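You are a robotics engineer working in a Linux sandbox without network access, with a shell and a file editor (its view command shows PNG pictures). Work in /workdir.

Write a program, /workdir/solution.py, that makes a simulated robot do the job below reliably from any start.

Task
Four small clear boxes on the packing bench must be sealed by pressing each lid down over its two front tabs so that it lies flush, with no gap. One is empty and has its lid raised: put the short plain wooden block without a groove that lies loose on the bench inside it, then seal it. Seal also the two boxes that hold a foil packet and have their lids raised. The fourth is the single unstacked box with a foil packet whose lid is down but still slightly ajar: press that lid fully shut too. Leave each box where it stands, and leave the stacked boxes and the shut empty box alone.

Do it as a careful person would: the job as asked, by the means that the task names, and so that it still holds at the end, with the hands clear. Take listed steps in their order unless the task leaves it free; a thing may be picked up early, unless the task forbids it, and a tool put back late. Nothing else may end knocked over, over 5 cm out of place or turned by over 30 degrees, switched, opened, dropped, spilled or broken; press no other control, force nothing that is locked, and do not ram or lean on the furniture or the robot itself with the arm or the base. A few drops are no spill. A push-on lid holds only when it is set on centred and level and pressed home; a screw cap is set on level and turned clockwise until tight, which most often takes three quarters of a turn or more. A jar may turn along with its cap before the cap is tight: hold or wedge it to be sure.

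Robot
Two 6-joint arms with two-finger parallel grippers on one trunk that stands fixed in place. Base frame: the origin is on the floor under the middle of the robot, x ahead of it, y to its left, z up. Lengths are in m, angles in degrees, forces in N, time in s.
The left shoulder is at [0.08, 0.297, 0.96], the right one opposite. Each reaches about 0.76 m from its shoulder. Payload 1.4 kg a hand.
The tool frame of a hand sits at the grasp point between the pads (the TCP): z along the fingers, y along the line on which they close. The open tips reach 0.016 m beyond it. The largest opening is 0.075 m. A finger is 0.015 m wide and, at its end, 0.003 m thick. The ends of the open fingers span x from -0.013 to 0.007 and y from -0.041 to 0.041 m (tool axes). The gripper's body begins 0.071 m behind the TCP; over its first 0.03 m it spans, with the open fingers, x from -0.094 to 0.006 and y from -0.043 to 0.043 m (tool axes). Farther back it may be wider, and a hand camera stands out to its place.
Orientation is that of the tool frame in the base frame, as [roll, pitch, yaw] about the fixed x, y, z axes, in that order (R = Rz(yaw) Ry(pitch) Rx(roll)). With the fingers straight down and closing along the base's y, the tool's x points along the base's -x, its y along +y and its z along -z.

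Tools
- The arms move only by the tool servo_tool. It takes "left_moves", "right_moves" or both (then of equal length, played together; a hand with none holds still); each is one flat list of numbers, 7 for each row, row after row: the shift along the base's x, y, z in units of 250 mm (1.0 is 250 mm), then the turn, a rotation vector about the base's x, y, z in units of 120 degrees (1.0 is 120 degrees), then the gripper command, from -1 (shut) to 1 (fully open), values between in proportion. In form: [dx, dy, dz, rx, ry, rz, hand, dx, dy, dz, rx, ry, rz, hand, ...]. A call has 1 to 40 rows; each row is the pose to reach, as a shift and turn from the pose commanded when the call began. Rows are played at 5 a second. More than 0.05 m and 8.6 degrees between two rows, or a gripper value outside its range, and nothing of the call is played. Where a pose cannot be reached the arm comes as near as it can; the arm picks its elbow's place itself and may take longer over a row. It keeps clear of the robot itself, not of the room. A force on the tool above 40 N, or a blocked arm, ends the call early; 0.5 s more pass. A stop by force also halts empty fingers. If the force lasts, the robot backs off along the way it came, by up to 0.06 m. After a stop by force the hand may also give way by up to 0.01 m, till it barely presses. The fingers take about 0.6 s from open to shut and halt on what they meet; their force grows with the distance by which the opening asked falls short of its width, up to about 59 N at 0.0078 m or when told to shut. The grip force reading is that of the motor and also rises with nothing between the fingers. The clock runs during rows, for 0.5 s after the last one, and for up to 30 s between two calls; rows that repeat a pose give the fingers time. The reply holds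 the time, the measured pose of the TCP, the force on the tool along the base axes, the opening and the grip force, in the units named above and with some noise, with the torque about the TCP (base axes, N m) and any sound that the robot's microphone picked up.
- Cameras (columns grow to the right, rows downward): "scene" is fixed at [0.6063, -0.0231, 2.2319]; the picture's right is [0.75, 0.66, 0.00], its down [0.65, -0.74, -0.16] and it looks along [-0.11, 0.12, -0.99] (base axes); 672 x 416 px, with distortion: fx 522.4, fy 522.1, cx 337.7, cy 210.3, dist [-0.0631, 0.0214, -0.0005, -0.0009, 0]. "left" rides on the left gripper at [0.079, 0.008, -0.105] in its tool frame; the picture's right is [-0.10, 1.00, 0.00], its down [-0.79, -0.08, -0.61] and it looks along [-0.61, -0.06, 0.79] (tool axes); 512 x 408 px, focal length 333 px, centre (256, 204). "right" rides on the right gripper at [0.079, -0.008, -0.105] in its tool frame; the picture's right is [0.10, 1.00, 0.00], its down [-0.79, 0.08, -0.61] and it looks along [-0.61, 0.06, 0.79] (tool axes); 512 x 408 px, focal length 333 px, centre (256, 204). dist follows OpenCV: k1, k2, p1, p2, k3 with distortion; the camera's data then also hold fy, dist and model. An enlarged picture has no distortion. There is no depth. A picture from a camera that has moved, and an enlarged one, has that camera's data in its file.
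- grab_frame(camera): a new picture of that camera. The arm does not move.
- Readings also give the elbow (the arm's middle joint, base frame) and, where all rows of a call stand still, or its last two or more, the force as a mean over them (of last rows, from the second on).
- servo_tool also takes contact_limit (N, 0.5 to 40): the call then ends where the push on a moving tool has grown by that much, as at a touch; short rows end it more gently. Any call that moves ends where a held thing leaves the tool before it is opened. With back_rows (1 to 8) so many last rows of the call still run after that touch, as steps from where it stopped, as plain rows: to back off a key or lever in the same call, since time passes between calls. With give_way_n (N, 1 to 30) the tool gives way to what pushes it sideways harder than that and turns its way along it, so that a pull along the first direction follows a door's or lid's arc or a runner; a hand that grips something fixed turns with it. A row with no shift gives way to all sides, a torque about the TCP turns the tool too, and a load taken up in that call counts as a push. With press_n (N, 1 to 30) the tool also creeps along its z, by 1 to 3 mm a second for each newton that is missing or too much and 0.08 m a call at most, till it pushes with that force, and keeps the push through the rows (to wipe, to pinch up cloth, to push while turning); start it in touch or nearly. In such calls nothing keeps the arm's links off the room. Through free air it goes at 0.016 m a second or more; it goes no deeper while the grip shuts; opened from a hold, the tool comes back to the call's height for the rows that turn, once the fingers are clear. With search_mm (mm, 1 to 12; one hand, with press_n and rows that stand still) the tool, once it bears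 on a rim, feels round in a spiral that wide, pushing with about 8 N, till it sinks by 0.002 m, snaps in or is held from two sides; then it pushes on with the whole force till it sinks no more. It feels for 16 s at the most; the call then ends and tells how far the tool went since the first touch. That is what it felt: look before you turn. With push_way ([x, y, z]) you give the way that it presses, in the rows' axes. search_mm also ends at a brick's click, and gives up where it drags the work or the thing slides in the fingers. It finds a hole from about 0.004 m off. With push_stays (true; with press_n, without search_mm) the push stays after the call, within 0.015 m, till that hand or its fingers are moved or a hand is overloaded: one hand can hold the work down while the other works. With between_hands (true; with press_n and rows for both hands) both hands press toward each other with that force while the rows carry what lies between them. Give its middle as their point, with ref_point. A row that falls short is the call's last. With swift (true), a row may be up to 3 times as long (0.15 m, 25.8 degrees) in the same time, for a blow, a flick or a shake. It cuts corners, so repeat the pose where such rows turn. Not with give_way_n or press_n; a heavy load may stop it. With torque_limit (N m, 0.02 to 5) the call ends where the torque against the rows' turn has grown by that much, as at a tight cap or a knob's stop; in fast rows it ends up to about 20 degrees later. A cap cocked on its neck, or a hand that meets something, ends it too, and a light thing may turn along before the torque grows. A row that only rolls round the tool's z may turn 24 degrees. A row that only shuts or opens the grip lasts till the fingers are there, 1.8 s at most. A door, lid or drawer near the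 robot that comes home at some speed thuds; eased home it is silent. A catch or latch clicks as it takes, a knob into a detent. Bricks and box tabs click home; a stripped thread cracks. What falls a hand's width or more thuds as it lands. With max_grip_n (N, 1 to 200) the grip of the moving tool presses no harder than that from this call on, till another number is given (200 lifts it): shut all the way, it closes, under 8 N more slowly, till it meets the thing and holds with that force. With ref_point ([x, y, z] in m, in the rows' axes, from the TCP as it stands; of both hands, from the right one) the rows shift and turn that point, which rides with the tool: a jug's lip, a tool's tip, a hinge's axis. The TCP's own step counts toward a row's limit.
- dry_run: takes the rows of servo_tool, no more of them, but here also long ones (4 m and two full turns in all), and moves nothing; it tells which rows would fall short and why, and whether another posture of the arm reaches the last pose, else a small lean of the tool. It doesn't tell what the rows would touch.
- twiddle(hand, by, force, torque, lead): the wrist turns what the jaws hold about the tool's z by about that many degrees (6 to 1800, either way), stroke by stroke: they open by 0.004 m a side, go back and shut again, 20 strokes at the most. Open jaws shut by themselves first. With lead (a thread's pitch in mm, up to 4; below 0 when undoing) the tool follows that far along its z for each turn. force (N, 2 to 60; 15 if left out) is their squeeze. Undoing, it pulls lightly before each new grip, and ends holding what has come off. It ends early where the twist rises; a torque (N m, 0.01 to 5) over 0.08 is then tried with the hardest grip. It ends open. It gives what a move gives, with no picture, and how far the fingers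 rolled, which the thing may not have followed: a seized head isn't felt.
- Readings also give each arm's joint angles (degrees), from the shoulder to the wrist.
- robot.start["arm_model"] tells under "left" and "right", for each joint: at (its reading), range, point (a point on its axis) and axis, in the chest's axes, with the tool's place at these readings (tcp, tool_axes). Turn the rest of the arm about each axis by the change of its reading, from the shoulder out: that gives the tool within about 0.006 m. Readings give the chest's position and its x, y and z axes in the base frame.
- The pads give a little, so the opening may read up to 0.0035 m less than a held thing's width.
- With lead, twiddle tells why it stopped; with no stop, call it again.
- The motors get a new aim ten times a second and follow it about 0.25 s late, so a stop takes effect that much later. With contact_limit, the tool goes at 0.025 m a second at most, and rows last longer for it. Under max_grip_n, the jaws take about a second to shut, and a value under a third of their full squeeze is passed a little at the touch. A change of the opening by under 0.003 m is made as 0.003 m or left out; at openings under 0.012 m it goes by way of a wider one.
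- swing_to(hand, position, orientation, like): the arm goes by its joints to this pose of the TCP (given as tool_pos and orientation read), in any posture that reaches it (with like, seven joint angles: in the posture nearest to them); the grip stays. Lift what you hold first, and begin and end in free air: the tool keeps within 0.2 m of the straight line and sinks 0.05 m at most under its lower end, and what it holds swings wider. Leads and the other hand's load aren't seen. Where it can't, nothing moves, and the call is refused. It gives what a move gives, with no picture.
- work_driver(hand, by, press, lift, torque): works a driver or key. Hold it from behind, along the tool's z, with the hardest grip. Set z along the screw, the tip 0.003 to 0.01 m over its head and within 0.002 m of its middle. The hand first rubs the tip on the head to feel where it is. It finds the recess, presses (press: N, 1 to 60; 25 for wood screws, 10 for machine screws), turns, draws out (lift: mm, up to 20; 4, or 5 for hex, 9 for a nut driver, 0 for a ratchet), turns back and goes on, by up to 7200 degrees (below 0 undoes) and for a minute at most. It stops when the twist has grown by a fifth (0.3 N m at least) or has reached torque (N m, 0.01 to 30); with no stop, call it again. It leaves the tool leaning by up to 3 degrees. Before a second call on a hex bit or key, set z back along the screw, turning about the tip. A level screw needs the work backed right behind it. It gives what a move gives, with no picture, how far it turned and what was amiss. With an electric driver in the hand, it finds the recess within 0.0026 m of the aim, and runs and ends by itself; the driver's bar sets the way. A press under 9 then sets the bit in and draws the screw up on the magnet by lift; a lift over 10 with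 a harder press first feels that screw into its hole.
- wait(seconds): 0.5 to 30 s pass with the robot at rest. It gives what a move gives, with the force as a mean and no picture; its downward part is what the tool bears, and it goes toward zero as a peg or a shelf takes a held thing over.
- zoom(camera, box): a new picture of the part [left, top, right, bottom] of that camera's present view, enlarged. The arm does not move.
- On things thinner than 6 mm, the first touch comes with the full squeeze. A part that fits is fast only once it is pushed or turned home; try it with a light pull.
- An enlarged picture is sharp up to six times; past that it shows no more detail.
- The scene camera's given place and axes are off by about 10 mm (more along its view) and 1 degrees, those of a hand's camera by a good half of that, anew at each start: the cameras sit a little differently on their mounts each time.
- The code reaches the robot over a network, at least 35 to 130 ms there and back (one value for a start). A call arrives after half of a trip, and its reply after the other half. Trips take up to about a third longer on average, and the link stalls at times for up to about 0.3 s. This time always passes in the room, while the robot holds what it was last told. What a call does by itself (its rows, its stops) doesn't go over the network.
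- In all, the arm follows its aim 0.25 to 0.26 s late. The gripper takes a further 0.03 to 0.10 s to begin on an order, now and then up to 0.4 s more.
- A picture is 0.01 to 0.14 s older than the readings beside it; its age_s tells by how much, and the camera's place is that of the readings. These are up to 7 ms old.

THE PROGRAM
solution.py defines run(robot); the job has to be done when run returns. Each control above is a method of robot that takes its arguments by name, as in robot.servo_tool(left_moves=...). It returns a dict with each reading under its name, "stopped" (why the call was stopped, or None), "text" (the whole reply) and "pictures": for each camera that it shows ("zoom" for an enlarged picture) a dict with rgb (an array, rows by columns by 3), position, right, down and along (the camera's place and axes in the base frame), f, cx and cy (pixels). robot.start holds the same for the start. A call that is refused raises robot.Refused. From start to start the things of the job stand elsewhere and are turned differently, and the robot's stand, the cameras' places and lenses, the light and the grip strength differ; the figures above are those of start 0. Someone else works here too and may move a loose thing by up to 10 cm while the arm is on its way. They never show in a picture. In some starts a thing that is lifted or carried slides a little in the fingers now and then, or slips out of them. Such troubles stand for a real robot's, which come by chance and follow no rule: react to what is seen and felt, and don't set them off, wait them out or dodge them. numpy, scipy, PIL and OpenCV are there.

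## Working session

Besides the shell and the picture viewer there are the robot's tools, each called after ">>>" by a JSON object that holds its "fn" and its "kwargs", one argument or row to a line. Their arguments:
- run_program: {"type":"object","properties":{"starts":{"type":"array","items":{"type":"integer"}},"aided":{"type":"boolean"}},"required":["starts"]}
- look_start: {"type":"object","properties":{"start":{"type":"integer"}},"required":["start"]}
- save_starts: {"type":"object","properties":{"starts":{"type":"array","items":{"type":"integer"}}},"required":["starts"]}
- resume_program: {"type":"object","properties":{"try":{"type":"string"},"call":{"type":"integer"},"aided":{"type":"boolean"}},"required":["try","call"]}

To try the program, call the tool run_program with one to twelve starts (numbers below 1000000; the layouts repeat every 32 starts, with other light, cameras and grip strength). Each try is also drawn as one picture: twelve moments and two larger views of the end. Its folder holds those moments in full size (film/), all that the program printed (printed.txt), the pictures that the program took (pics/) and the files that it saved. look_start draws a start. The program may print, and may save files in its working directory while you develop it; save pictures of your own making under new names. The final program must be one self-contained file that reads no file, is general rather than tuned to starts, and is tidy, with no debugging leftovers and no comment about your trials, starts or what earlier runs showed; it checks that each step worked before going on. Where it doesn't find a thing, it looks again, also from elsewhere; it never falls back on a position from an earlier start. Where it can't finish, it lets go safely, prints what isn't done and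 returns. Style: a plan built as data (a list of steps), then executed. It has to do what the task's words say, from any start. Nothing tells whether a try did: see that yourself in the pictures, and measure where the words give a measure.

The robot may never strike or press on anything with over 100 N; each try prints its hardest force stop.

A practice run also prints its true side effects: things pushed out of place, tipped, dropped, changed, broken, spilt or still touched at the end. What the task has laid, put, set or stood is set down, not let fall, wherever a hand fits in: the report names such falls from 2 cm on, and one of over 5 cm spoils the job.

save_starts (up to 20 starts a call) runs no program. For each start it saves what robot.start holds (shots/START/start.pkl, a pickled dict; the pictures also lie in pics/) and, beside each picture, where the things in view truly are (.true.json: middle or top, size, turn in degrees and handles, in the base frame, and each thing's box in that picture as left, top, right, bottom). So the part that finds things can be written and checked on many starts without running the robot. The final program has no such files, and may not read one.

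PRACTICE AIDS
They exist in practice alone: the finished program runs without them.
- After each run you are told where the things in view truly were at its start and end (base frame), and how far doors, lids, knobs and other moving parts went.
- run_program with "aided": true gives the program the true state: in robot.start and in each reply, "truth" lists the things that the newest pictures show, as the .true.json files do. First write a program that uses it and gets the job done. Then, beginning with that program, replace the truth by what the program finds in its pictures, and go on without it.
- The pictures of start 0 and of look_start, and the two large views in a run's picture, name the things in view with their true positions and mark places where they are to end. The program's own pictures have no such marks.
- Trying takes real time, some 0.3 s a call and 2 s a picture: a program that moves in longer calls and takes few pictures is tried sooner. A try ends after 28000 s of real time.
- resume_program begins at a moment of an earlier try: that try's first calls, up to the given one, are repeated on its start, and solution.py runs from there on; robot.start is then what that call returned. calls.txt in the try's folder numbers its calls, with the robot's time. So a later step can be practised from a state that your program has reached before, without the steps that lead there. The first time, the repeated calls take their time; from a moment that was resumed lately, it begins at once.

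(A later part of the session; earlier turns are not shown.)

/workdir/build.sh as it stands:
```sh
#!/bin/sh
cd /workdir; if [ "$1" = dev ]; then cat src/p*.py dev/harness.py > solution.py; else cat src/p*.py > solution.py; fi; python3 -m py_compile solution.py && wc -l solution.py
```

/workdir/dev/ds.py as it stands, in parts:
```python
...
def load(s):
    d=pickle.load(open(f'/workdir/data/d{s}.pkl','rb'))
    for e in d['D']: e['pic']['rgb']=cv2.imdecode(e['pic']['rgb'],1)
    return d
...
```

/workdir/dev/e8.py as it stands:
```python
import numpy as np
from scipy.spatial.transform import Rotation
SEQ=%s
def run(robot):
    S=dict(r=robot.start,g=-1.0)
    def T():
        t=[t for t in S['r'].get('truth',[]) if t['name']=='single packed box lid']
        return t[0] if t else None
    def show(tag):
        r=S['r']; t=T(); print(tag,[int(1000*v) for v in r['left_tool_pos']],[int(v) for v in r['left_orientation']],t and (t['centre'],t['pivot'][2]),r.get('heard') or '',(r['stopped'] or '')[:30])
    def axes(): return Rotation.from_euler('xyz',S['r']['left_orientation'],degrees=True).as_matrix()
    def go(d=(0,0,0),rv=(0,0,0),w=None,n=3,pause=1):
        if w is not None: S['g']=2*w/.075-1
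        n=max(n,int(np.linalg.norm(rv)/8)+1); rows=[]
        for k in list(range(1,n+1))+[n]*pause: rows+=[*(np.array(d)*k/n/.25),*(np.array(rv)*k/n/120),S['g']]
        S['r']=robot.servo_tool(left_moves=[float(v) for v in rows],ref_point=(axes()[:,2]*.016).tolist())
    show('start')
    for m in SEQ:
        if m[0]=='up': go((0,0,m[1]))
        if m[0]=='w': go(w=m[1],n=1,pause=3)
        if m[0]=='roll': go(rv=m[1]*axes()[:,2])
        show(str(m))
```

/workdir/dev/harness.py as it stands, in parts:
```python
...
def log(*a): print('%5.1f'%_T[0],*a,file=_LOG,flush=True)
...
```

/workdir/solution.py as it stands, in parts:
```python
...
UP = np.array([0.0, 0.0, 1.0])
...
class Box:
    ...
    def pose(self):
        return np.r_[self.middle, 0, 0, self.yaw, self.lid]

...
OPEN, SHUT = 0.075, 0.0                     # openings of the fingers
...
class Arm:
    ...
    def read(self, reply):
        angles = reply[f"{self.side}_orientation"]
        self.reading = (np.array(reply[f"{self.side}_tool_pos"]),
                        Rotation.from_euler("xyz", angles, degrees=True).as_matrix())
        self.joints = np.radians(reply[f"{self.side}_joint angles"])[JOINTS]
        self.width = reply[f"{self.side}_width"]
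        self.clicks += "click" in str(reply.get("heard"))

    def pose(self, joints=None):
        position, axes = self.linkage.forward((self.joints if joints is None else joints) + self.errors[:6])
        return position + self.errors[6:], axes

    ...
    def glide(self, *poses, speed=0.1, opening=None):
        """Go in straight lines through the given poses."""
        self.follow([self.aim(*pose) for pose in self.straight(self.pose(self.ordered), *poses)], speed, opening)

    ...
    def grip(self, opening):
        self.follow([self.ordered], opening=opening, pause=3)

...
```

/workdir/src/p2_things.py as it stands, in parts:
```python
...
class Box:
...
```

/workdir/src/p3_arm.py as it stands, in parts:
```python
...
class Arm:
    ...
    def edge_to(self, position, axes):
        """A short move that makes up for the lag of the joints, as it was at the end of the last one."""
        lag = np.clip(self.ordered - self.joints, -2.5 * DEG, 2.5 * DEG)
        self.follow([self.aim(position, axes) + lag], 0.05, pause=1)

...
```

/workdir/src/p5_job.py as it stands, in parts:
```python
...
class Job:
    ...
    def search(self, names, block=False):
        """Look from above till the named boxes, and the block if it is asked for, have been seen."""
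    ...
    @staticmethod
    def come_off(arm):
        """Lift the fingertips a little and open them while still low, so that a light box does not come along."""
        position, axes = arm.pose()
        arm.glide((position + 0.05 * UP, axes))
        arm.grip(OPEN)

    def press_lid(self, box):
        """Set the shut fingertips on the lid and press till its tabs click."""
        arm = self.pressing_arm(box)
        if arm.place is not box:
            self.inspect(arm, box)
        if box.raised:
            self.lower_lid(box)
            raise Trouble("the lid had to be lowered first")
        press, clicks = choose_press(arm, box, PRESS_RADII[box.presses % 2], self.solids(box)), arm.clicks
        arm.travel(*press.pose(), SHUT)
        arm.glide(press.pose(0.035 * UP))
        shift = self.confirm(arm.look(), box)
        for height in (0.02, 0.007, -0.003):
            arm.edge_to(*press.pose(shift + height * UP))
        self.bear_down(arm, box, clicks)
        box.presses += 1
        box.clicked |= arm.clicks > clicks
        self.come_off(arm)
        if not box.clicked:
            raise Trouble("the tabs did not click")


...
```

>>> {"fn": "run_program", "kwargs": {
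  "starts": [700008,500064],
  "aided": true
}}

```text
start 700008: the program ran to its end; ended at 51 s after 26 calls; force stops 0; side effects: none; picture: runs/044_start700008/film.png
truly, at the start (base frame, m): highest block of the red basin middle [0.482, -0.131, 0.771], turned -38.0 degrees; reserve clear box top [0.656, -0.101, 0.763], turned -50.0 degrees; reserve clear box lid middle [0.697, -0.066, 0.841], turned to 85.0 degrees (shut 0.0, open 175.0); top box of the fourth front stack from the left li middle [0.401, 0.26, 0.841], turned to 80.0 degrees (shut 0.0, open 175.0); top box of the third front stack from the left lid middle [0.528, 0.079, 0.841], turned to 80.0 degrees (shut 0.0, open 175.0); single packed box lid middle [0.803, 0.361, 0.801], turned to 3.8 degrees (shut 0.0, open 175.0); boxed foil packet middle [0.366, 0.23, 0.775], turned -50.0 degrees; top box of the fourth front stack from the left middle [0.362, 0.227, 0.773], turned -50.0 degrees; long foil scrap middle [0.371, 0.346, 0.761], its own corners [[0.344, 0.358, 0.76], [0.382, 0.318, 0.76], [0.399, 0.334, 0.76], [0.36, 0.374, 0.76]], 100% lying open; boxed foil packet middle [0.488, 0.046, 0.775], turned -50.0 degrees; top box of the third front stack from the left middle [0.489, 0.046, 0.773], turned -50.0 degrees; empty clear box lid middle [0.462, 0.403, 0.794], turned to 0.0 degrees (shut 0.0, open 175.0); empty clear box middle [0.462, 0.403, 0.774], turned -141.0 degrees; used foil sheet middle [0.286, 0.474, 0.777], its own corners [[0.211, 0.476, 0.771], [0.302, 0.395, 0.763], [0.353, 0.467, 0.785], [0.277, 0.555, 0.79]], 100% lying open; teal flowered mat middle [0.555, 0.303, 0.762], its own corners [[0.436, 0.301, 0.762], [0.52, 0.19, 0.762], [0.672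, 0.304, 0.762], [0.589, 0.415, 0.762]], 100% lying open; used foil sheet middle [0.41, 0.522, 0.821], its own corners [[0.38, 0.483, 0.824], [0.445, 0.511, 0.828], [0.447, 0.568, 0.83], [0.366, 0.527, 0.822]], 100% lying open
truly, at the end (base frame, m): highest block of the red basin middle [0.482, -0.131, 0.771], turned -38.0 degrees; reserve clear box top [0.656, -0.101, 0.763], turned -50.0 degrees; reserve clear box lid middle [0.697, -0.066, 0.841], turned to 85.0 degrees (shut 0.0, open 175.0); top box of the fourth front stack from the left li middle [0.401, 0.26, 0.841], turned to 80.0 degrees (shut 0.0, open 175.0); top box of the third front stack from the left lid middle [0.528, 0.079, 0.841], turned to 80.0 degrees (shut 0.0, open 175.0); single packed box lid middle [0.781, 0.365, 0.797], turned to -0.0 degrees (shut 0.0, open 175.0); used foil sheet middle [0.216, 0.636, 0.799], its own corners [[0.201, 0.583, 0.799], [0.271, 0.628, 0.805], [0.242, 0.695, 0.788], [0.135, 0.635, 0.796]], 96% lying open; used foil sheet middle [0.075, 0.733, 0.788], its own corners [[-0.016, 0.73, 0.816], [0.103, 0.665, 0.77], [0.16, 0.738, 0.766], [0.047, 0.798, 0.775]], 89% lying open; used foil sheet middle [0.124, 0.719, 0.782], its own corners [[0.13, 0.777, 0.77], [0.066, 0.715, 0.795], [0.115, 0.661, 0.781], [0.182, 0.724, 0.767]], 100% lying open; used foil sheet middle [0.192, 0.685, 0.786], its own corners [[0.185, 0.629, 0.81], [0.255, 0.676, 0.797], [0.217, 0.768, 0.784], [0.104, 0.69, 0.787]], 92% lying open; used foil sheet middle [0.211, 0.522, 0.761], its own corners [[0.25, 0.612, 0.776], [0.124, 0.479, 0.737], [0.17, 0.432, 0.747], [0.297, 0.564, 0.788]], 100% lying open; used foil sheet middle [0.305, 0.536, 0.799], its own corners [[0.231, 0.498, 0.771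], [0.365, 0.461, 0.803], [0.418, 0.559, 0.807], [0.213, 0.627, 0.814]], 90% lying open; used foil sheet middle [0.337, 0.576, 0.813], its own corners [[0.242, 0.576, 0.805], [0.414, 0.526, 0.812], [0.443, 0.58, 0.816], [0.245, 0.638, 0.811]], 99% lying open; used foil sheet middle [0.286, 0.474, 0.777], its own corners [[0.211, 0.476, 0.771], [0.302, 0.395, 0.763], [0.353, 0.467, 0.785], [0.277, 0.555, 0.79]], 100% lying open; used foil sheet middle [0.165, 0.786, 0.789], its own corners [[0.084, 0.766, 0.788], [0.245, 0.777, 0.778], [0.245, 0.805, 0.787], [0.084, 0.796, 0.78]], 91% lying open; long dark foil sheet across the heap's middle middle [0.358, 0.617, 0.819], its own corners [[0.239, 0.635, 0.816], [0.436, 0.539, 0.812], [0.488, 0.603, 0.816], [0.264, 0.696, 0.832]], 92% lying open
truly, parts that move: reserve clear box lid turns from 0 (shut) to 175 (open) degrees: 85 at the start, 85 to 85 on the way, 85 at the end; top box of the fourth front stack from the left li turns from 0 (shut) to 175 (open) degrees: 80 at the start, 80 to 80 on the way, 80 at the end; top box of the third front stack from the left lid turns from 0 (shut) to 175 (open) degrees: 80 at the start, 80 to 80 on the way, 80 at the end; single packed box lid turns from 0 (shut) to 175 (open) degrees: 3.8 at the start, -0 to 3.8 on the way, -0 at the end; empty clear box lid turns from 0 (shut) to 175 (open) degrees: 0 at the start, 0 to 0 on the way, 0 at the end; stacked clear box lid turns from 0 (shut) to 175 (open) degrees: -0 at the start, -0 to -0 on the way, -0 at the end; stacked clear box lid turns from 0 (shut) to 175 (open) degrees: -0 at the start, -0 to -0 on the way, -0 at the end; stacked clear box lid turns from 0 (shut) to 175 (open) degrees: -0 at the start, -0 to -0 on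 the way, -0 at the end
END {'E': (85.0, 0), 'B': (80.0, 0), 'A': (80.0, 0), 'C': (-0.0, 25)}
real 80 cpu 6

start 500064: the program ran to its end; ended at 48 s after 27 calls; force stops 0; side effects: none; picture: runs/044_start500064/film.png
truly, at the start (base frame, m): highest block of the red basin middle [0.498, -0.137, 0.771], turned -40.0 degrees; reserve clear box top [0.676, -0.028, 0.763], turned -41.0 degrees; reserve clear box lid middle [0.711, 0.013, 0.841], turned to 85.0 degrees (shut 0.0, open 175.0); top box of the fourth front stack from the left li middle [0.368, 0.288, 0.841], turned to 80.0 degrees (shut 0.0, open 175.0); top box of the third front stack from the left lid middle [0.521, 0.13, 0.841], turned to 80.0 degrees (shut 0.0, open 175.0); single packed box lid middle [0.749, 0.452, 0.801], turned to 3.8 degrees (shut 0.0, open 175.0); boxed foil packet middle [0.338, 0.253, 0.775], turned -41.0 degrees; top box of the fourth front stack from the left middle [0.334, 0.249, 0.773], turned -41.0 degrees; long foil scrap middle [0.324, 0.368, 0.761], its own corners [[0.295, 0.376, 0.76], [0.34, 0.343, 0.76], [0.353, 0.361, 0.76], [0.309, 0.394, 0.76]], 100% lying open; empty clear box lid middle [0.405, 0.439, 0.794], turned to 0.0 degrees (shut 0.0, open 175.0); empty clear box middle [0.405, 0.439, 0.774], turned -132.0 degrees; used foil sheet middle [0.22, 0.481, 0.777], its own corners [[0.145, 0.472, 0.771], [0.248, 0.406, 0.763], [0.288, 0.485, 0.785], [0.198, 0.56, 0.79]], 100% lying open; used foil sheet middle [0.335, 0.548, 0.821], its own corners [[0.311, 0.505, 0.824], [0.371, 0.543, 0.828], [0.364, 0.599, 0.83], [0.291, 0.546, 0.822]], 100% lying open; crumpled foil wad middle [0.315, 0.511, 0.774], turned 14.0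 degrees; teal flowered mat middle [0.513, 0.355, 0.762], its own corners [[0.396, 0.335, 0.762], [0.496, 0.238, 0.762], [0.628, 0.375, 0.762], [0.528, 0.471, 0.762]], 100% lying open; used foil sheet middle [0.344, 0.538, 0.788], its own corners [[0.255, 0.477, 0.792], [0.413, 0.504, 0.77], [0.448, 0.601, 0.789], [0.264, 0.572, 0.801]], 100% lying open
truly, at the end (base frame, m): highest block of the red basin middle [0.498, -0.137, 0.771], turned -40.0 degrees; reserve clear box top [0.676, -0.028, 0.763], turned -41.0 degrees; reserve clear box lid middle [0.711, 0.013, 0.841], turned to 85.0 degrees (shut 0.0, open 175.0); top box of the fourth front stack from the left li middle [0.368, 0.288, 0.841], turned to 80.0 degrees (shut 0.0, open 175.0); top box of the third front stack from the left lid middle [0.521, 0.13, 0.841], turned to 80.0 degrees (shut 0.0, open 175.0); single packed box lid middle [0.772, 0.487, 0.796], turned to -0.0 degrees (shut 0.0, open 175.0); used foil sheet middle [0.125, 0.63, 0.799], its own corners [[0.119, 0.575, 0.799], [0.181, 0.631, 0.805], [0.141, 0.692, 0.788], [0.046, 0.616, 0.796]], 96% lying open; crumpled foil wad middle [0.091, 0.62, 0.772], turned -41.0 degrees; used foil sheet middle [0.138, 0.517, 0.761], its own corners [[0.163, 0.612, 0.776], [0.059, 0.461, 0.737], [0.113, 0.421, 0.747], [0.216, 0.572, 0.788]], 100% lying open; used foil sheet middle [0.229, 0.545, 0.799], its own corners [[0.162, 0.496, 0.771], [0.3, 0.481, 0.803], [0.337, 0.586, 0.807], [0.124, 0.621, 0.814]], 90% lying open; used foil sheet middle [0.093, 0.675, 0.786], its own corners [[0.095, 0.618, 0.81], [0.157, 0.676, 0.797], [0.105, 0.76, 0.784], [0.006, 0.666, 0.787]], 92% lying open; used foil sheet middle [0.254, 0.59, 0.813], its own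 corners [[0.16, 0.575, 0.805], [0.338, 0.552, 0.812], [0.358, 0.611, 0.816], [0.153, 0.637, 0.811]], 99% lying open; used foil sheet middle [0.22, 0.481, 0.777], its own corners [[0.145, 0.472, 0.771], [0.248, 0.406, 0.763], [0.288, 0.485, 0.785], [0.198, 0.56, 0.79]], 100% lying open; used foil sheet middle [0.021, 0.698, 0.782], its own corners [[0.018, 0.756, 0.77], [-0.035, 0.684, 0.795], [0.022, 0.638, 0.781], [0.078, 0.711, 0.767]], 100% lying open; used foil sheet middle [-0.029, 0.703, 0.788], its own corners [[-0.119, 0.686, 0.816], [0.009, 0.641, 0.77], [0.054, 0.722, 0.766], [-0.068, 0.763, 0.775]], 89% lying open; long dark foil sheet across the heap's middle middle [0.269, 0.634, 0.819], its own corners [[0.148, 0.633, 0.816], [0.358, 0.569, 0.812], [0.399, 0.641, 0.816], [0.163, 0.697, 0.832]], 92% lying open
truly, parts that move: reserve clear box lid turns from 0 (shut) to 175 (open) degrees: 85 at the start, 85 to 85 on the way, 85 at the end; top box of the fourth front stack from the left li turns from 0 (shut) to 175 (open) degrees: 80 at the start, 80 to 80 on the way, 80 at the end; top box of the third front stack from the left lid turns from 0 (shut) to 175 (open) degrees: 80 at the start, 80 to 80 on the way, 80 at the end; single packed box lid turns from 0 (shut) to 175 (open) degrees: 3.8 at the start, -0 to 3.8 on the way, -0 at the end; empty clear box lid turns from 0 (shut) to 175 (open) degrees: 0 at the start, 0 to 0 on the way, 0 at the end; stacked clear box lid turns from 0 (shut) to 175 (open) degrees: -0 at the start, -0 to -0 on the way, -0 at the end; stacked clear box lid turns from 0 (shut) to 175 (open) degrees: -0 at the start, -0 to -0 on the way, -0 at the end; stacked clear box lid turns from 0 (shut) to 175 (open) degrees: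 -0 at the start, -0 to -0 on the way, -0 at the end
END {'E': (85.0, 0), 'B': (80.0, 0), 'A': (80.0, 0), 'C': (-0.0, 42)}
real 81 cpu 6
```

```bash
cd /workdir && for s in 700008 500064; do echo == $s; sed -n '/insp/,$p' runs/044_start$s/log.txt | cut -c1-175 | grep -v "HEARD\|done"; done
```

```text
== 700008
 19.5   insp left err (array([-1, -7, -3]), 0.5, 3.8) dq [ 0.  -0.  -0.2 -0.1  0.3  0.4] [-3 -6 -1] mount [-7 -3  5]
 25.4 shift [5 1 0]
 27.2   edge left [0.778 0.342 0.83 ] off [-1  0 -1] [-0.   0.3  0.1] tilt 49 lag [-0.1  1.4 -1.8  0.7  0.1 -0.2] F [-7.4, -1.2, 1.8]
 28.4   edge left [0.778 0.342 0.817] off [2 1 3] [ 0.1 -0.2  0.1] tilt 49 lag [-0.1 -0.   1.5 -1.  -0.  -0.2] F [-7.2, -1.0, 1.9]
 29.6    MOVED C [3 1 0] z 0.79
 29.6   edge left [0.778 0.342 0.807] off [ 6 -1  7] [ 0.2 -2.3 -0.1] tilt 49 lag [-0.2 -0.4  2.   1.2 -0.1 -0.2] F [7.6, 0.4, 1.1]
 32.4    MOVED C [6 8 0] z 0.79
 32.4   push tip [802 350 804] q [ -4.5  84.3  26.7  17.  102.4 104.7] lag [ 0.2 -0.7  1.7  2.2 -0.8 -0.3] F [3.6, 0.2, -1.0] [85.0, 80.0, 80.0, 3.4]
 36.1    MOVED C [-1  4  0] z 0.79
 36.1   push tip [801 353 807] q [ -4.7  85.7  22.4  20.9 102.5 104.6] lag [ 0.4 -2.1  6.  -1.7 -0.9 -0.2] F [-10.1, -0.7, 3.9] [85.0, 80.0, 80.0, 3.7]
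 39.7    MOVED C [-3 -2  0] z 0.79
 39.7    LID C 3.7 -> -0.0
 39.7   push tip [798 346 798] q [ -4.3  82.7  30.7  15.4 101.9 105.1] lag [ 0.   0.9 -2.3  3.8 -0.3 -0.7] F [4.7, 1.3, -2.0] [85.0, 80.0, 80.0, -0.0]
 41.1    MOVED C [-11   0  10] z 0.8
 42.9    MOVED C [-11 -12   5] z 0.805
 45.0    MOVED C [ -7   8 -14] z 0.791
== 500064
 16.4   insp left err (array([  7,  22, -16]), 1.8, 3.8) dq [ 0.3 -0.7  3.1  3.  -2.8  0.2] [17 39 26] mount [-2  0  1]
 22.5 shift [13  7  0]
 24.2    MOVED C [4 8 0] z 0.79
 24.2   edge left [0.738 0.467 0.821] off [ 6 -5 11] [-0.3 -2.5 -0.2] tilt 33 lag [-0.4  2.5 -1.6  1.6  0.4 -0.4] F [-2.8, -1.1, 3.6]
 25.8    MOVED C [11 11  0] z 0.79
 25.8   edge left [0.738 0.467 0.808] off [16  4 21] [ 0.9 -5.8  0.4] tilt 33 lag [-0.3  2.7 -0.2  4.7  0.5 -0.8] F [-10.1, -3.0, 4.7]
 27.1    MOVED C [4 7 0] z 0.79
 27.1   edge left [0.738 0.467 0.798] off [20  9 30] [ 1.9 -6.8  0.9] tilt 33 lag [-0.1  2.9  2.2  5.7 -0.1 -1.2] F [-9.3, -2.0, 5.9]
 29.7    MOVED C [ 3 11 -3] z 0.787
 29.7   push tip [772 489 818] q [-12.8  80.5  26.7  26.9 104.8 107.4] lag [ 0.2  0.4  0.4  2.3 -1.3 -0.6] F [-5.3, -0.6, 1.6] [85.0, 80.0, 80.0, 3.4]
 32.9   push tip [771 490 819] q [-13.   80.4  26.5  27.4 104.2 107.3] lag [ 0.4  0.5  0.6  1.8 -0.7 -0.5] F [0.2, 1.4, -0.6] [85.0, 80.0, 80.0, 3.6]
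 36.7    LID C 3.6 -> -0.0
 36.7   push tip [769 485 815] q [-12.7  81.   25.5  28.8 104.1 107.4] lag [ 0.1 -0.1  1.6  0.4 -0.6 -0.6] F [6.1, 1.6, -1.6] [85.0, 80.0, 80.0, -0.0]
```

```bash
cd /workdir && grep " 39.7 " runs/044_start700008/calls.txt; python3 - <<'EOF'
s=open('dev/e8.py').read()
s=s.replace("        show(str(m))","""        if m[0]=='tilt': a=np.cross(axes()[:,2],[0,0,1]); go(rv=m[1]*a/np.linalg.norm(a))
        if m[0]=='lean': a=axes()[:,2]*[1,1,0]; go(rv=m[1]*a/np.linalg.norm(a))
        if m[0]=='d': go(m[1])
        show(str(m))""")
open('dev/e8.py','w').write(s)
open('solution.py','w').write(s%repr([('up',-.01),('roll',-50),('up',.07),('up',-.07),('tilt',20),('up',.07)]))
EOF
```

```text
22 39.7 s servo_tool
```

>>> {"fn": "resume_program", "kwargs": {
  "try": "044_start700008",
  "call": 22,
  "aided": true
}}

```text
start 700008: the program ran to its end; ended at 48 s after 6 calls; force stops 0; side effects: box work was pushed out of place; box work lid is still touched; picture: runs/045_start700008/film.png
truly, at the start (base frame, m): highest block of the red basin middle [0.482, -0.131, 0.771], turned -38.0 degrees; reserve clear box top [0.656, -0.101, 0.763], turned -50.0 degrees; reserve clear box lid middle [0.697, -0.066, 0.841], turned to 85.0 degrees (shut 0.0, open 175.0); top box of the fourth front stack from the left li middle [0.401, 0.26, 0.841], turned to 80.0 degrees (shut 0.0, open 175.0); top box of the third front stack from the left lid middle [0.528, 0.079, 0.841], turned to 80.0 degrees (shut 0.0, open 175.0); single packed box lid middle [0.803, 0.361, 0.801], turned to 3.8 degrees (shut 0.0, open 175.0); boxed foil packet middle [0.366, 0.23, 0.775], turned -50.0 degrees; top box of the fourth front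 stack from the left middle [0.362, 0.227, 0.773], turned -50.0 degrees; long foil scrap middle [0.371, 0.346, 0.761], its own corners [[0.344, 0.358, 0.76], [0.382, 0.318, 0.76], [0.399, 0.334, 0.76], [0.36, 0.374, 0.76]], 100% lying open; boxed foil packet middle [0.488, 0.046, 0.775], turned -50.0 degrees; top box of the third front stack from the left middle [0.489, 0.046, 0.773], turned -50.0 degrees; empty clear box lid middle [0.462, 0.403, 0.794], turned to 0.0 degrees (shut 0.0, open 175.0); empty clear box middle [0.462, 0.403, 0.774], turned -141.0 degrees; used foil sheet middle [0.286, 0.474, 0.777], its own corners [[0.211, 0.476, 0.771], [0.302, 0.395, 0.763], [0.353, 0.467, 0.785], [0.277, 0.555, 0.79]], 100% lying open; teal flowered mat middle [0.555, 0.303, 0.762], its own corners [[0.436, 0.301, 0.762], [0.52, 0.19, 0.762], [0.672, 0.304, 0.762], [0.589, 0.415, 0.762]], 100% lying open; used foil sheet middle [0.41, 0.522, 0.821], its own corners [[0.38, 0.483, 0.824], [0.445, 0.511, 0.828], [0.447, 0.568, 0.83], [0.366, 0.527, 0.822]], 100% lying open
truly, at the end (base frame, m): highest block of the red basin middle [0.482, -0.131, 0.771], turned -38.0 degrees; reserve clear box top [0.656, -0.101, 0.763], turned -50.0 degrees; reserve clear box lid middle [0.697, -0.066, 0.841], turned to 85.0 degrees (shut 0.0, open 175.0); top box of the fourth front stack from the left li middle [0.401, 0.26, 0.841], turned to 80.0 degrees (shut 0.0, open 175.0); top box of the third front stack from the left lid middle [0.528, 0.079, 0.841], turned to 80.0 degrees (shut 0.0, open 175.0); single packed box lid middle [0.793, 0.368, 0.814], turned to 0.0 degrees (shut 0.0, open 175.0); single box's foil packet middle [0.799, 0.373, 0.797], turned -48.0 degrees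; single packed box middle [0.795, 0.369, 0.794], turned -48.0 degrees; leaf print mat middle [0.749, 0.352, 0.762], its own corners [[0.642, 0.391, 0.762], [0.733, 0.242, 0.762], [0.852, 0.313, 0.762], [0.762, 0.462, 0.762]], 100% lying open; blue flowered mat middle [0.652, 0.187, 0.762], its own corners [[0.533, 0.19, 0.762], [0.62, 0.075, 0.762], [0.768, 0.185, 0.762], [0.681, 0.301, 0.762]], 100% lying open; teal flowered mat middle [0.555, 0.303, 0.762], its own corners [[0.436, 0.301, 0.762], [0.52, 0.19, 0.762], [0.672, 0.304, 0.762], [0.589, 0.415, 0.762]], 100% lying open; stacked clear box lid middle [0.893, 0.537, 0.829], turned to -0.0 degrees (shut 0.0, open 175.0); stacked clear box middle [0.892, 0.537, 0.809], turned -50.0 degrees; stacked clear box lid middle [0.893, 0.537, 0.794], turned to -0.0 degrees (shut 0.0, open 175.0); boxed foil packet middle [0.893, 0.537, 0.775], turned -51.0 degrees; boxed foil packet middle [0.896, 0.54, 0.811], turned -50.0 degrees
truly, parts that move: reserve clear box lid turns from 0 (shut) to 175 (open) degrees: 85 at the start, 85 to 85 on the way, 85 at the end; top box of the fourth front stack from the left li turns from 0 (shut) to 175 (open) degrees: 80 at the start, 80 to 80 on the way, 80 at the end; top box of the third front stack from the left lid turns from 0 (shut) to 175 (open) degrees: 80 at the start, 80 to 80 on the way, 80 at the end; single packed box lid turns from 0 (shut) to 175 (open) degrees: 3.8 at the start, -0 to 3.8 on the way, 0 at the end; empty clear box lid turns from 0 (shut) to 175 (open) degrees: 0 at the start, 0 to 0 on the way, 0 at the end; stacked clear box lid turns from 0 (shut) to 175 (open) degrees: -0 at the start, -0 to -0 on the way, -0 at the end; stacked clear box lid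 turns from 0 (shut) to 175 (open) degrees: -0 at the start, -0 to -0 on the way, -0 at the end; stacked clear box lid turns from 0 (shut) to 175 (open) degrees: -0 at the start, -0 to -0 on the way, -0 at the end
start [787, 347, 807] [-127, -4, -67] ([0.808, 0.371, 0.797], 0.79) click 
('up', -0.01) [787, 347, 806] [-128, -4, -67] ([0.807, 0.37, 0.797], 0.791)  
('roll', -50) [791, 349, 807] [-128, -15, -59] ([0.81, 0.372, 0.797], 0.79)  
('up', 0.07) [772, 347, 824] [-135, -12, -58] ([0.789, 0.37, 0.808], 0.793)  
('up', -0.07) [787, 349, 807] [-130, -14, -59] ([0.805, 0.371, 0.797], 0.79)  
('tilt', 20) [786, 346, 809] [-108, -18, -65] ([0.807, 0.369, 0.81], 0.819)  
('up', 0.07) [773, 345, 820] [-115, -15, -64] ([0.793, 0.368, 0.814], 0.814)
```

```bash
cd /workdir
python3 - <<'EOF'
import glob,re
for f in sorted(glob.glob('runs/0[1-4]*_start*/log.txt')):
    if int(f[5:8])<17: continue
    L=open(f).read().split('\n'); i=[k for k,l in enumerate(L) if ' fit C' in l]
    if not i: continue
    j=next((k for k in range(i[0],len(L)) if 'insp' in L[k]),None)
    if j is None: continue
    m=re.search(r'insp (\w+) err \(array\(\[(.*?)\]',L[j])
    if not m: continue
    n=sum('insp '+m[1] in l for l in L[:j]); pre=[];offs=[]
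    for l in L[j:]:
        if 'push' in l: break
        if 'edge' in l: offs.append(re.search(r'off \[(.*?)\]',l)[1].split()[2])
    e=re.search(r"'C': \(.*?, (\d+)\)",open(f.replace('log','printed')).read())
    print(f[5:-8].replace('start',''),n,m[2].replace(' ',''),'/'.join(offs),e and e[1],end=' | ')
EOF
```

```text
017_118 2 3,-12,1 -7/-1/6 5 | 017_32 6 -8,-15,-1 -6/-3/5 14 | 017_53 7 7,0,3 3/-1/8 6 | 017_57 2 -2,-14,1 0/1/5 8 | 017_62 5 12,9,-1 -1/2/7 10 | 017_63 6 11,8,2 6/3/11 8 | 020_150 2 -21,11,4 1/6/2 5 | 020_40 2 7,-2,3 -1/2/4 9 | 020_49 2 -15,-5,0 -14/-2/9 16 | 020_56 4 0,-7,0 -3/-2/5 10 | 020_60 2 2,-35,3 0/4/11 10 | 020_89 2 17,19,2 -3/-3/7 12 | 022_36 2 3,-1,1 2/-1/3 14 | 022_37 2 -6,32,0 0/4/5 6 | 022_42 2 6,-9,1 -1/-7/10 12 | 022_43 4 -48,-30,-18 0/-6/-6/2/-9/3/6/-20/-11/-7 0 | 022_55 6 19,-12,1 3/-4/6 2 | 022_78 4 14,-1,3 -9/-1/28 5 | 023_38 4 7,-31,-3 5/2/8 5 | 023_43 4 5,22,4 -5/3/7 14 | 023_48 4 -17,34,1 -2/-2/6 9 | 023_50 2 22,-7,-1 -7/11/15 8 | 024_36 3 1,-2,-1 -9/3/4 14 | 024_38 2 9,-32,2 8/-3/6 6 | 024_42 2 6,-9,1 -15/-2/6 7 | 024_50 2 23,-7,0 4/-3/7 7 | 039_500005 6 -23,1,-6 0/4/9 8 | 039_500028 2 -4,5,2 2/9/7 39 | 039_500029 2 10,5,2 -11/24/3 5 | 039_500064 5 -3,21,-4 6/-1/9 28 | 042_500004 2 4,19,0 1/1/4 11 | 042_500028 2 -5,5,4 2/-3/6 10 | 042_500046 4 8,8,1 3/0/9 15 | 044_500064 0 7,22,-16 11/21/30 42 | 044_700008 0 -1,-7,-3 -1/3/7 25 | 
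```

```bash
cd /workdir && python3 - <<'EOF'
s=open('src/p5_job.py').read()
a=s.index('    def come_off('); b=s.index('    def press_lid(')
s=s[:a]+'''    def come_off(arm):
        """Lift the fingertips a little and work them while still low, so that a light box does not come along."""
        position, axes = arm.pose()
        arm.glide((position + 0.05 * UP, axes))
        for opening in (OPEN, SHUT, OPEN):
            arm.grip(opening)

'''+s[b:]
open('src/p5_job.py','w').write(s)
EOF
./build.sh dev; echo '_mp=make_plan; make_plan=lambda:_mp()[-1:]' >> solution.py
```

```text
1508 solution.py
```

>>> {"fn": "run_program", "kwargs": {
  "starts": [700008,500028],
  "aided": true
}}

```text
start 700008: the program ran to its end; ended at 100 s after 54 calls; force stops 0; side effects: none; picture: runs/046_start700008/film.png
truly, at the start (base frame, m): highest block of the red basin middle [0.482, -0.131, 0.771], turned -38.0 degrees; reserve clear box top [0.656, -0.101, 0.763], turned -50.0 degrees; reserve clear box lid middle [0.697, -0.066, 0.841], turned to 85.0 degrees (shut 0.0, open 175.0); top box of the fourth front stack from the left li middle [0.401, 0.26, 0.841], turned to 80.0 degrees (shut 0.0, open 175.0); top box of the third front stack from the left lid middle [0.528, 0.079, 0.841], turned to 80.0 degrees (shut 0.0, open 175.0); single packed box lid middle [0.803, 0.361, 0.801], turned to 3.8 degrees (shut 0.0, open 175.0); boxed foil packet middle [0.366, 0.23, 0.775], turned -50.0 degrees; top box of the fourth front stack from the left middle [0.362, 0.227, 0.773], turned -50.0 degrees; long foil scrap middle [0.371, 0.346, 0.761], its own corners [[0.344, 0.358, 0.76], [0.382, 0.318, 0.76], [0.399, 0.334, 0.76], [0.36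, 0.374, 0.76]], 100% lying open; boxed foil packet middle [0.488, 0.046, 0.775], turned -50.0 degrees; top box of the third front stack from the left middle [0.489, 0.046, 0.773], turned -50.0 degrees; empty clear box lid middle [0.462, 0.403, 0.794], turned to 0.0 degrees (shut 0.0, open 175.0); empty clear box middle [0.462, 0.403, 0.774], turned -141.0 degrees; used foil sheet middle [0.286, 0.474, 0.777], its own corners [[0.211, 0.476, 0.771], [0.302, 0.395, 0.763], [0.353, 0.467, 0.785], [0.277, 0.555, 0.79]], 100% lying open; teal flowered mat middle [0.555, 0.303, 0.762], its own corners [[0.436, 0.301, 0.762], [0.52, 0.19, 0.762], [0.672, 0.304, 0.762], [0.589, 0.415, 0.762]], 100% lying open; used foil sheet middle [0.41, 0.522, 0.821], its own corners [[0.38, 0.483, 0.824], [0.445, 0.511, 0.828], [0.447, 0.568, 0.83], [0.366, 0.527, 0.822]], 100% lying open
truly, at the end (base frame, m): highest block of the red basin middle [0.482, -0.131, 0.771], turned -38.0 degrees; reserve clear box top [0.656, -0.101, 0.763], turned -50.0 degrees; reserve clear box lid middle [0.697, -0.066, 0.841], turned to 85.0 degrees (shut 0.0, open 175.0); top box of the fourth front stack from the left li middle [0.401, 0.26, 0.841], turned to 80.0 degrees (shut 0.0, open 175.0); top box of the third front stack from the left lid middle [0.528, 0.079, 0.841], turned to 80.0 degrees (shut 0.0, open 175.0); single packed box lid middle [0.77, 0.365, 0.797], turned to -0.0 degrees (shut 0.0, open 175.0); used foil sheet middle [0.216, 0.636, 0.799], its own corners [[0.201, 0.583, 0.799], [0.271, 0.628, 0.805], [0.242, 0.695, 0.788], [0.135, 0.635, 0.796]], 96% lying open; used foil sheet middle [0.075, 0.733, 0.788], its own corners [[-0.016, 0.73, 0.816], [0.103, 0.665, 0.77],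 [0.16, 0.738, 0.766], [0.047, 0.798, 0.775]], 89% lying open; used foil sheet middle [0.124, 0.719, 0.782], its own corners [[0.13, 0.777, 0.77], [0.066, 0.715, 0.795], [0.115, 0.661, 0.781], [0.182, 0.724, 0.767]], 100% lying open; used foil sheet middle [0.211, 0.522, 0.761], its own corners [[0.25, 0.612, 0.776], [0.124, 0.479, 0.737], [0.17, 0.432, 0.747], [0.297, 0.564, 0.788]], 100% lying open; used foil sheet middle [0.192, 0.685, 0.786], its own corners [[0.185, 0.629, 0.81], [0.255, 0.676, 0.797], [0.217, 0.768, 0.784], [0.104, 0.69, 0.787]], 92% lying open; used foil sheet middle [0.305, 0.536, 0.799], its own corners [[0.231, 0.498, 0.771], [0.365, 0.461, 0.803], [0.418, 0.559, 0.807], [0.213, 0.627, 0.814]], 90% lying open; used foil sheet middle [0.286, 0.474, 0.777], its own corners [[0.211, 0.476, 0.771], [0.302, 0.395, 0.763], [0.353, 0.467, 0.785], [0.277, 0.555, 0.79]], 100% lying open; used foil sheet middle [0.337, 0.576, 0.813], its own corners [[0.242, 0.576, 0.805], [0.414, 0.526, 0.812], [0.443, 0.58, 0.816], [0.245, 0.638, 0.811]], 99% lying open; used foil sheet middle [0.165, 0.786, 0.789], its own corners [[0.084, 0.766, 0.788], [0.245, 0.777, 0.778], [0.245, 0.805, 0.787], [0.084, 0.796, 0.78]], 91% lying open; used foil sheet middle [0.122, 0.794, 0.772], its own corners [[0.009, 0.804, 0.793], [0.15, 0.683, 0.77], [0.236, 0.784, 0.769], [0.09, 0.905, 0.762]], 100% lying open
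truly, parts that move: reserve clear box lid turns from 0 (shut) to 175 (open) degrees: 85 at the start, 85 to 85 on the way, 85 at the end; top box of the fourth front stack from the left li turns from 0 (shut) to 175 (open) degrees: 80 at the start, 80 to 80 on the way, 80 at the end; top box of the third front stack from the left lid turns from 0 (shut) to 175 (open) degrees: 80 at the start, 80 to 80 on the way, 80 at the end; single packed box lid turns from 0 (shut) to 175 (open) degrees: 3.8 at the start, -0 to 3.8 on the way, -0 at the end; empty clear box lid turns from 0 (shut) to 175 (open) degrees: 0 at the start, 0 to 0 on the way, 0 at the end; stacked clear box lid turns from 0 (shut) to 175 (open) degrees: -0 at the start, -0 to -0 on the way, -0 at the end; stacked clear box lid turns from 0 (shut) to 175 (open) degrees: -0 at the start, -0 to -0 on the way, -0 at the end; stacked clear box lid turns from 0 (shut) to 175 (open) degrees: -0 at the start, -0 to -0 on the way, -0 at the end
could not press home the lid of the ajar box: the left arm did not finish its move (out of reach)
could not press home the lid of the ajar box: the left arm did not finish its move (out of reach)
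the left arm did not finish its move (stopped in row 11 (left hand): the arm was blocked; the commanded pose is now the measured one)
could not clear the hands: the left arm did not finish its move (it came to rest elsewhere)
END {'E': (85.0, 0), 'B': (80.0, 0), 'A': (80.0, 0), 'C': (-0.0, 34)}
real 155 cpu 11

start 500028: the program ran to its end; ended at 97 s after 53 calls; force stops 0; side effects: none; picture: runs/046_start500028/film.png
truly, at the start (base frame, m): highest block of the red basin middle [0.201, -0.072, 0.771], turned -83.0 degrees; reserve clear box top [0.359, -0.197, 0.763], turned -89.0 degrees; reserve clear box lid middle [0.413, -0.196, 0.841], turned to 85.0 degrees (shut 0.0, open 175.0); top box of the fourth front stack from the left li middle [0.393, 0.243, 0.841], turned to 80.0 degrees (shut 0.0, open 175.0); top box of the third front stack from the left lid middle [0.376, 0.023, 0.841], turned to 80.0 degrees (shut 0.0, open 175.0); single packed box lid middle [0.767, 0.065, 0.801], turned to 3.8 degrees (shut 0.0, open 175.0); reserve clear box middle [0.357, -0.197, 0.773], turned -89.0 degrees; boxed foil packet middle [0.347, 0.243, 0.775], turned -89.0 degrees; top box of the fourth front stack from the left middle [0.341, 0.243, 0.773], turned -89.0 degrees; boxed foil packet middle [0.324, 0.022, 0.775], turned -89.0 degrees; top box of the third front stack from the left middle [0.324, 0.022, 0.773], turned -89.0 degrees; square foil scrap middle [0.458, -0.168, 0.763], its own corners [[0.47, -0.15, 0.76], [0.438, -0.159, 0.76], [0.446, -0.186, 0.764], [0.478, -0.177, 0.765]], 100% lying open; loose foil packet middle [0.484, -0.102, 0.771], turned 0.0 degrees; half-round grooved block middle [0.572, -0.265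, 0.9], turned 158.0 degrees; long foil scrap middle [0.424, 0.329, 0.761], its own corners [[0.41, 0.355, 0.76], [0.415, 0.3, 0.76], [0.438, 0.302, 0.76], [0.433, 0.357, 0.76]], 100% lying open; grooved block middle [0.585, -0.236, 0.869], turned -1.0 degrees
truly, at the end (base frame, m): highest block of the red basin middle [0.201, -0.072, 0.771], turned -83.0 degrees; reserve clear box top [0.359, -0.197, 0.763], turned -89.0 degrees; reserve clear box lid middle [0.413, -0.196, 0.841], turned to 85.0 degrees (shut 0.0, open 175.0); top box of the fourth front stack from the left li middle [0.393, 0.243, 0.841], turned to 80.0 degrees (shut 0.0, open 175.0); top box of the third front stack from the left lid middle [0.376, 0.023, 0.841], turned to 80.0 degrees (shut 0.0, open 175.0); single packed box lid middle [0.759, 0.072, 0.797], turned to -0.0 degrees (shut 0.0, open 175.0); used foil sheet middle [0.412, 0.567, 0.761], its own corners [[0.5, 0.611, 0.776], [0.318, 0.589, 0.737], [0.324, 0.523, 0.747], [0.505, 0.545, 0.788]], 100% lying open; used foil sheet middle [0.44, 0.481, 0.777], its own corners [[0.383, 0.531, 0.771], [0.402, 0.411, 0.763], [0.487, 0.434, 0.785], [0.484, 0.55, 0.79]], 100% lying open
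truly, parts that move: reserve clear box lid turns from 0 (shut) to 175 (open) degrees: 85 at the start, 85 to 85 on the way, 85 at the end; top box of the fourth front stack from the left li turns from 0 (shut) to 175 (open) degrees: 80 at the start, 80 to 80 on the way, 80 at the end; top box of the third front stack from the left lid turns from 0 (shut) to 175 (open) degrees: 80 at the start, 80 to 80 on the way, 80 at the end; single packed box lid turns from 0 (shut) to 175 (open) degrees: 3.8 at the start, -0 to 3.8 on the way, -0 at the end; empty clear box lid turns from 0 (shut) to 175 (open) degrees: 0 at the start, 0 to 0 on the way, 0 at the end; stacked clear box lid turns from 0 (shut) to 175 (open) degrees: -0 at the start, -0 to -0 on the way, -0 at the end; stacked clear box lid turns from 0 (shut) to 175 (open) degrees: -0 at the start, -0 to -0 on the way, -0 at the end; stacked clear box lid turns from 0 (shut) to 175 (open) degrees: -0 at the start, -0 to -0 on the way, -0 at the end
could not press home the lid of the ajar box: the tabs did not click
END {'E': (85.0, 0), 'B': (80.0, 0), 'A': (80.0, 0), 'C': (-0.0, 10)}
real 125 cpu 11
```

```bash
cd /workdir && ./build.sh; for s in 700008 500028; do echo == $s; sed -n '/push/,$p' runs/046_start$s/log.txt | cut -c1-50 | grep -v "HEARD"; done
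```

```text
1433 solution.py
== 700008
 32.1   push tip [803 351 806] q [ -4.5  84.1  27.
 35.8    MOVED C [1 5 0] z 0.79
 35.8   push tip [803 353 807] q [ -4.6  85.5  23.
 39.4    MOVED C [-5 -1  1] z 0.791
 39.4    LID C 3.4 -> -0.0
 39.4   push tip [798 349 799] q [ -4.4  83.4  29.
 40.8    MOVED C [-10  -1  10] z 0.801
 42.8    MOVED C [-13  -9  -8] z 0.793
 42.8    TEXT left hand out of reach, approached a
 42.8 >> could not press home the lid of the ajar 
 43.6    MOVED C [ 0 -3  2] z 0.795
 43.6    TEXT left hand out of reach, approached a
 43.6 >> could not press home the lid of the ajar 
 46.3    MOVED C [-17   7  -4] z 0.791
 52.5 box E [ 0.664 -0.117  0.786] 41.8 85.2 0.92 
 52.5 box ? [0.459 0.382 0.787] 129.0 3.8 0.90 Fal
 52.5 box B [0.5   0.03  0.797] 41.4 78.7 0.90 Tru
 52.5 box A [0.366 0.207 0.784] 41.0 79.8 0.86 Tru
 52.5 box C [0.771 0.355 0.787] 42.0 3.8 0.76 True
 52.5 box ? [0.094 0.515 0.787] 42.0 3.8 0.56 Fals
 52.5 box ? [0.756 0.689 0.787] 33.0 3.8 0.54 True
 52.5 blocks [([10, -20, 1], 1.2, 0.1)]
 62.3 fit C tint 0.046 0.33 d [-1  1 -1] [ 0.8 -1.
 62.3   insp left err (array([ -2, -10,  -6]), 0.8
 68.5 shift [5 1 0]
 70.1   edge left [0.745 0.338 0.831] off [ 0 -4  
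 71.3   edge left [0.745 0.338 0.818] off [ 3 -1 -
 72.3    MOVED C [2 3 0] z 0.791
 72.3   edge left [0.745 0.338 0.808] off [ 5 -1  
 75.9    MOVED C [6 6 0] z 0.791
 75.9   push tip [765 342 800] q [ -4.2  79.2  28.
 80.5    MOVED C [ 3 -2  0] z 0.791
 80.5   push tip [764 345 803] q [ -4.4  81.9  21.
 83.2    MOVED C [-4 -5  0] z 0.791
 83.2 >> the left arm did not finish its move (sto
 84.4    MOVED C [-7 -3 -1] z 0.79
 90.3 >> done: press home the lid of the ajar box
 98.5 >> could not clear the hands: the left arm d
 99.7 >> done: clear the hands
== 500028
 33.9   push tip [749  69 808] q [ 17.9  80.   29.
 37.2   push tip [748  70 809] q [ 17.9  79.5  30.
 40.8    MOVED C [-1  4  0] z 0.79
 40.8   push tip [748  69 814] q [ 18.   79.7  28.
 47.6 >> could not press home the lid of the ajar 
 56.7 box E [ 0.35  -0.196  0.806] 1.1 85.6 0.93 F
 56.7 box B [0.313 0.021 0.803] 1.3 81.3 0.93 True
 56.7 box A [0.329 0.242 0.803] 1.1 80.9 0.88 True
 56.7 box ? [0.51  0.323 0.787] 90.0 3.8 0.87 Fals
 56.7 box C [0.76  0.073 0.787] -3.0 3.8 0.86 True
 56.7 box ? [0.943 0.366 0.787] -6.0 3.8 0.55 True
 56.7 box ? [0.977 0.548 0.787] 78.0 3.8 0.46 True
 56.7 blocks [([-21, -1, 2], 0.1, 0.6)]
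 66.9 fit C tint 0.057 0.27 d [-6  0  1] [-0.2  0.
 66.9   insp left err (array([-15,   5,  -2]), 0.2
 73.0 shift [12 -1  0]
 74.8   edge left [0.732 0.073 0.832] off [-2  0 -
 75.8   edge left [0.732 0.073 0.819] off [ 1 -1  
 76.9   edge left [0.732 0.073 0.809] off [ 5 -1 1
 80.9    LID C 3.6 -> -0.0
 80.9   push tip [748  72 803] q [ 17.8  81.1  26.
 82.3    MOVED C [-7  6 10] z 0.8
 84.1    MOVED C [ -5  -3 -10] z 0.79
 87.7 >> done: press home the lid of the ajar box
 96.8 >> done: clear the hands
```

```bash
cd /workdir && grep TEXT runs/046_start700008/log.txt | cut -c1-420; python3 - <<'EOF'
import pickle,numpy as np
C=pickle.load(open('runs/046_start700008/data.pkl','rb'))['C']
for n,kw,o,_ in C:
    if n=='servo_tool' and (38<o['t']<47 or o['t']>82): print(o['t'],len(kw.get('left_moves',[]))//7,o['left_tool_pos'],o['left_joint angles'],o['left_width'],np.round(np.array(kw['left_moves'][-7:-4])*250))
EOF
```

```text
 42.8    TEXT left hand out of reach, approached as far as the arm can: row 1 (row 1: the arm is stretched; short by 0.0 m and 4.0 degrees)
 43.6    TEXT left hand out of reach, approached as far as the arm can: row 1 (row 1: the arm is stretched; short by 0.033 m and 1.0 degrees)
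39.4 15 [0.7878, 0.3494, 0.807] [-4.4, 83.4, 0.0, 29.0, 16.7, 102.2, 105.3] 0.0 [0. 0. 0.]
40.8 4 [0.7804, 0.3502, 0.8275] [-4.6, 81.2, 0.0, 26.2, 24.9, 101.9, 105.4] 0.0 [ 5.  3. 57.]
42.8 4 [0.7851, 0.3541, 0.8394] [-4.8, 80.9, 0.0, 25.5, 24.2, 102.0, 106.3] 0.075 [0. 0. 0.]
43.6 8 [0.7829, 0.3546, 0.8438] [-4.9, 83.6, 0.0, 18.1, 30.4, 101.9, 106.3] 0.075 [  1.  -0. 135.]
46.3 8 [0.7813, 0.3475, 0.9578] [-4.4, 68.4, 0.0, 27.9, 28.9, 101.7, 105.6] 0.075 [  0.   0. 130.]
83.2 19 [0.757, 0.3371, 0.8021] [-3.7, 78.8, 0.0, 31.9, 28.6, 101.7, 104.3] 0.0 [0. 0. 0.]
84.4 3 [0.7446, 0.3349, 0.8376] [-3.6, 80.6, 0.0, 17.2, 45.8, 101.6, 103.9] 0.0 [-0. -0. 50.]
86.7 4 [0.7451, 0.3348, 0.8403] [-3.6, 80.6, 0.0, 16.7, 46.1, 101.6, 103.9] 0.0745 [0. 0. 0.]
88.5 4 [0.7465, 0.3347, 0.8448] [-3.6, 80.4, 0.0, 16.6, 45.9, 101.6, 103.9] 0.0 [0. 0. 0.]
90.3 4 [0.7469, 0.3343, 0.8477] [-3.5, 80.2, 0.0, 16.4, 46.0, 101.6, 103.9] 0.075 [0. 0. 0.]
92.3 7 [0.7453, 0.3342, 0.9537] [-3.6, 67.0, 0.0, 23.0, 45.9, 101.2, 103.7] 0.075 [  0.  -0. 118.]
98.5 28 [0.067, 0.5468, 1.041] [-84.7, -13.8, 0.0, 102.8, 69.8, 94.8, -2.9] 0.075 [-678.  209.   87.]
99.7 3 [0.0785, 0.5423, 1.0537] [-85.9, -12.6, 0.0, 98.6, 74.1, 89.0, -2.4] 0.075 [12. -1. 16.]
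```

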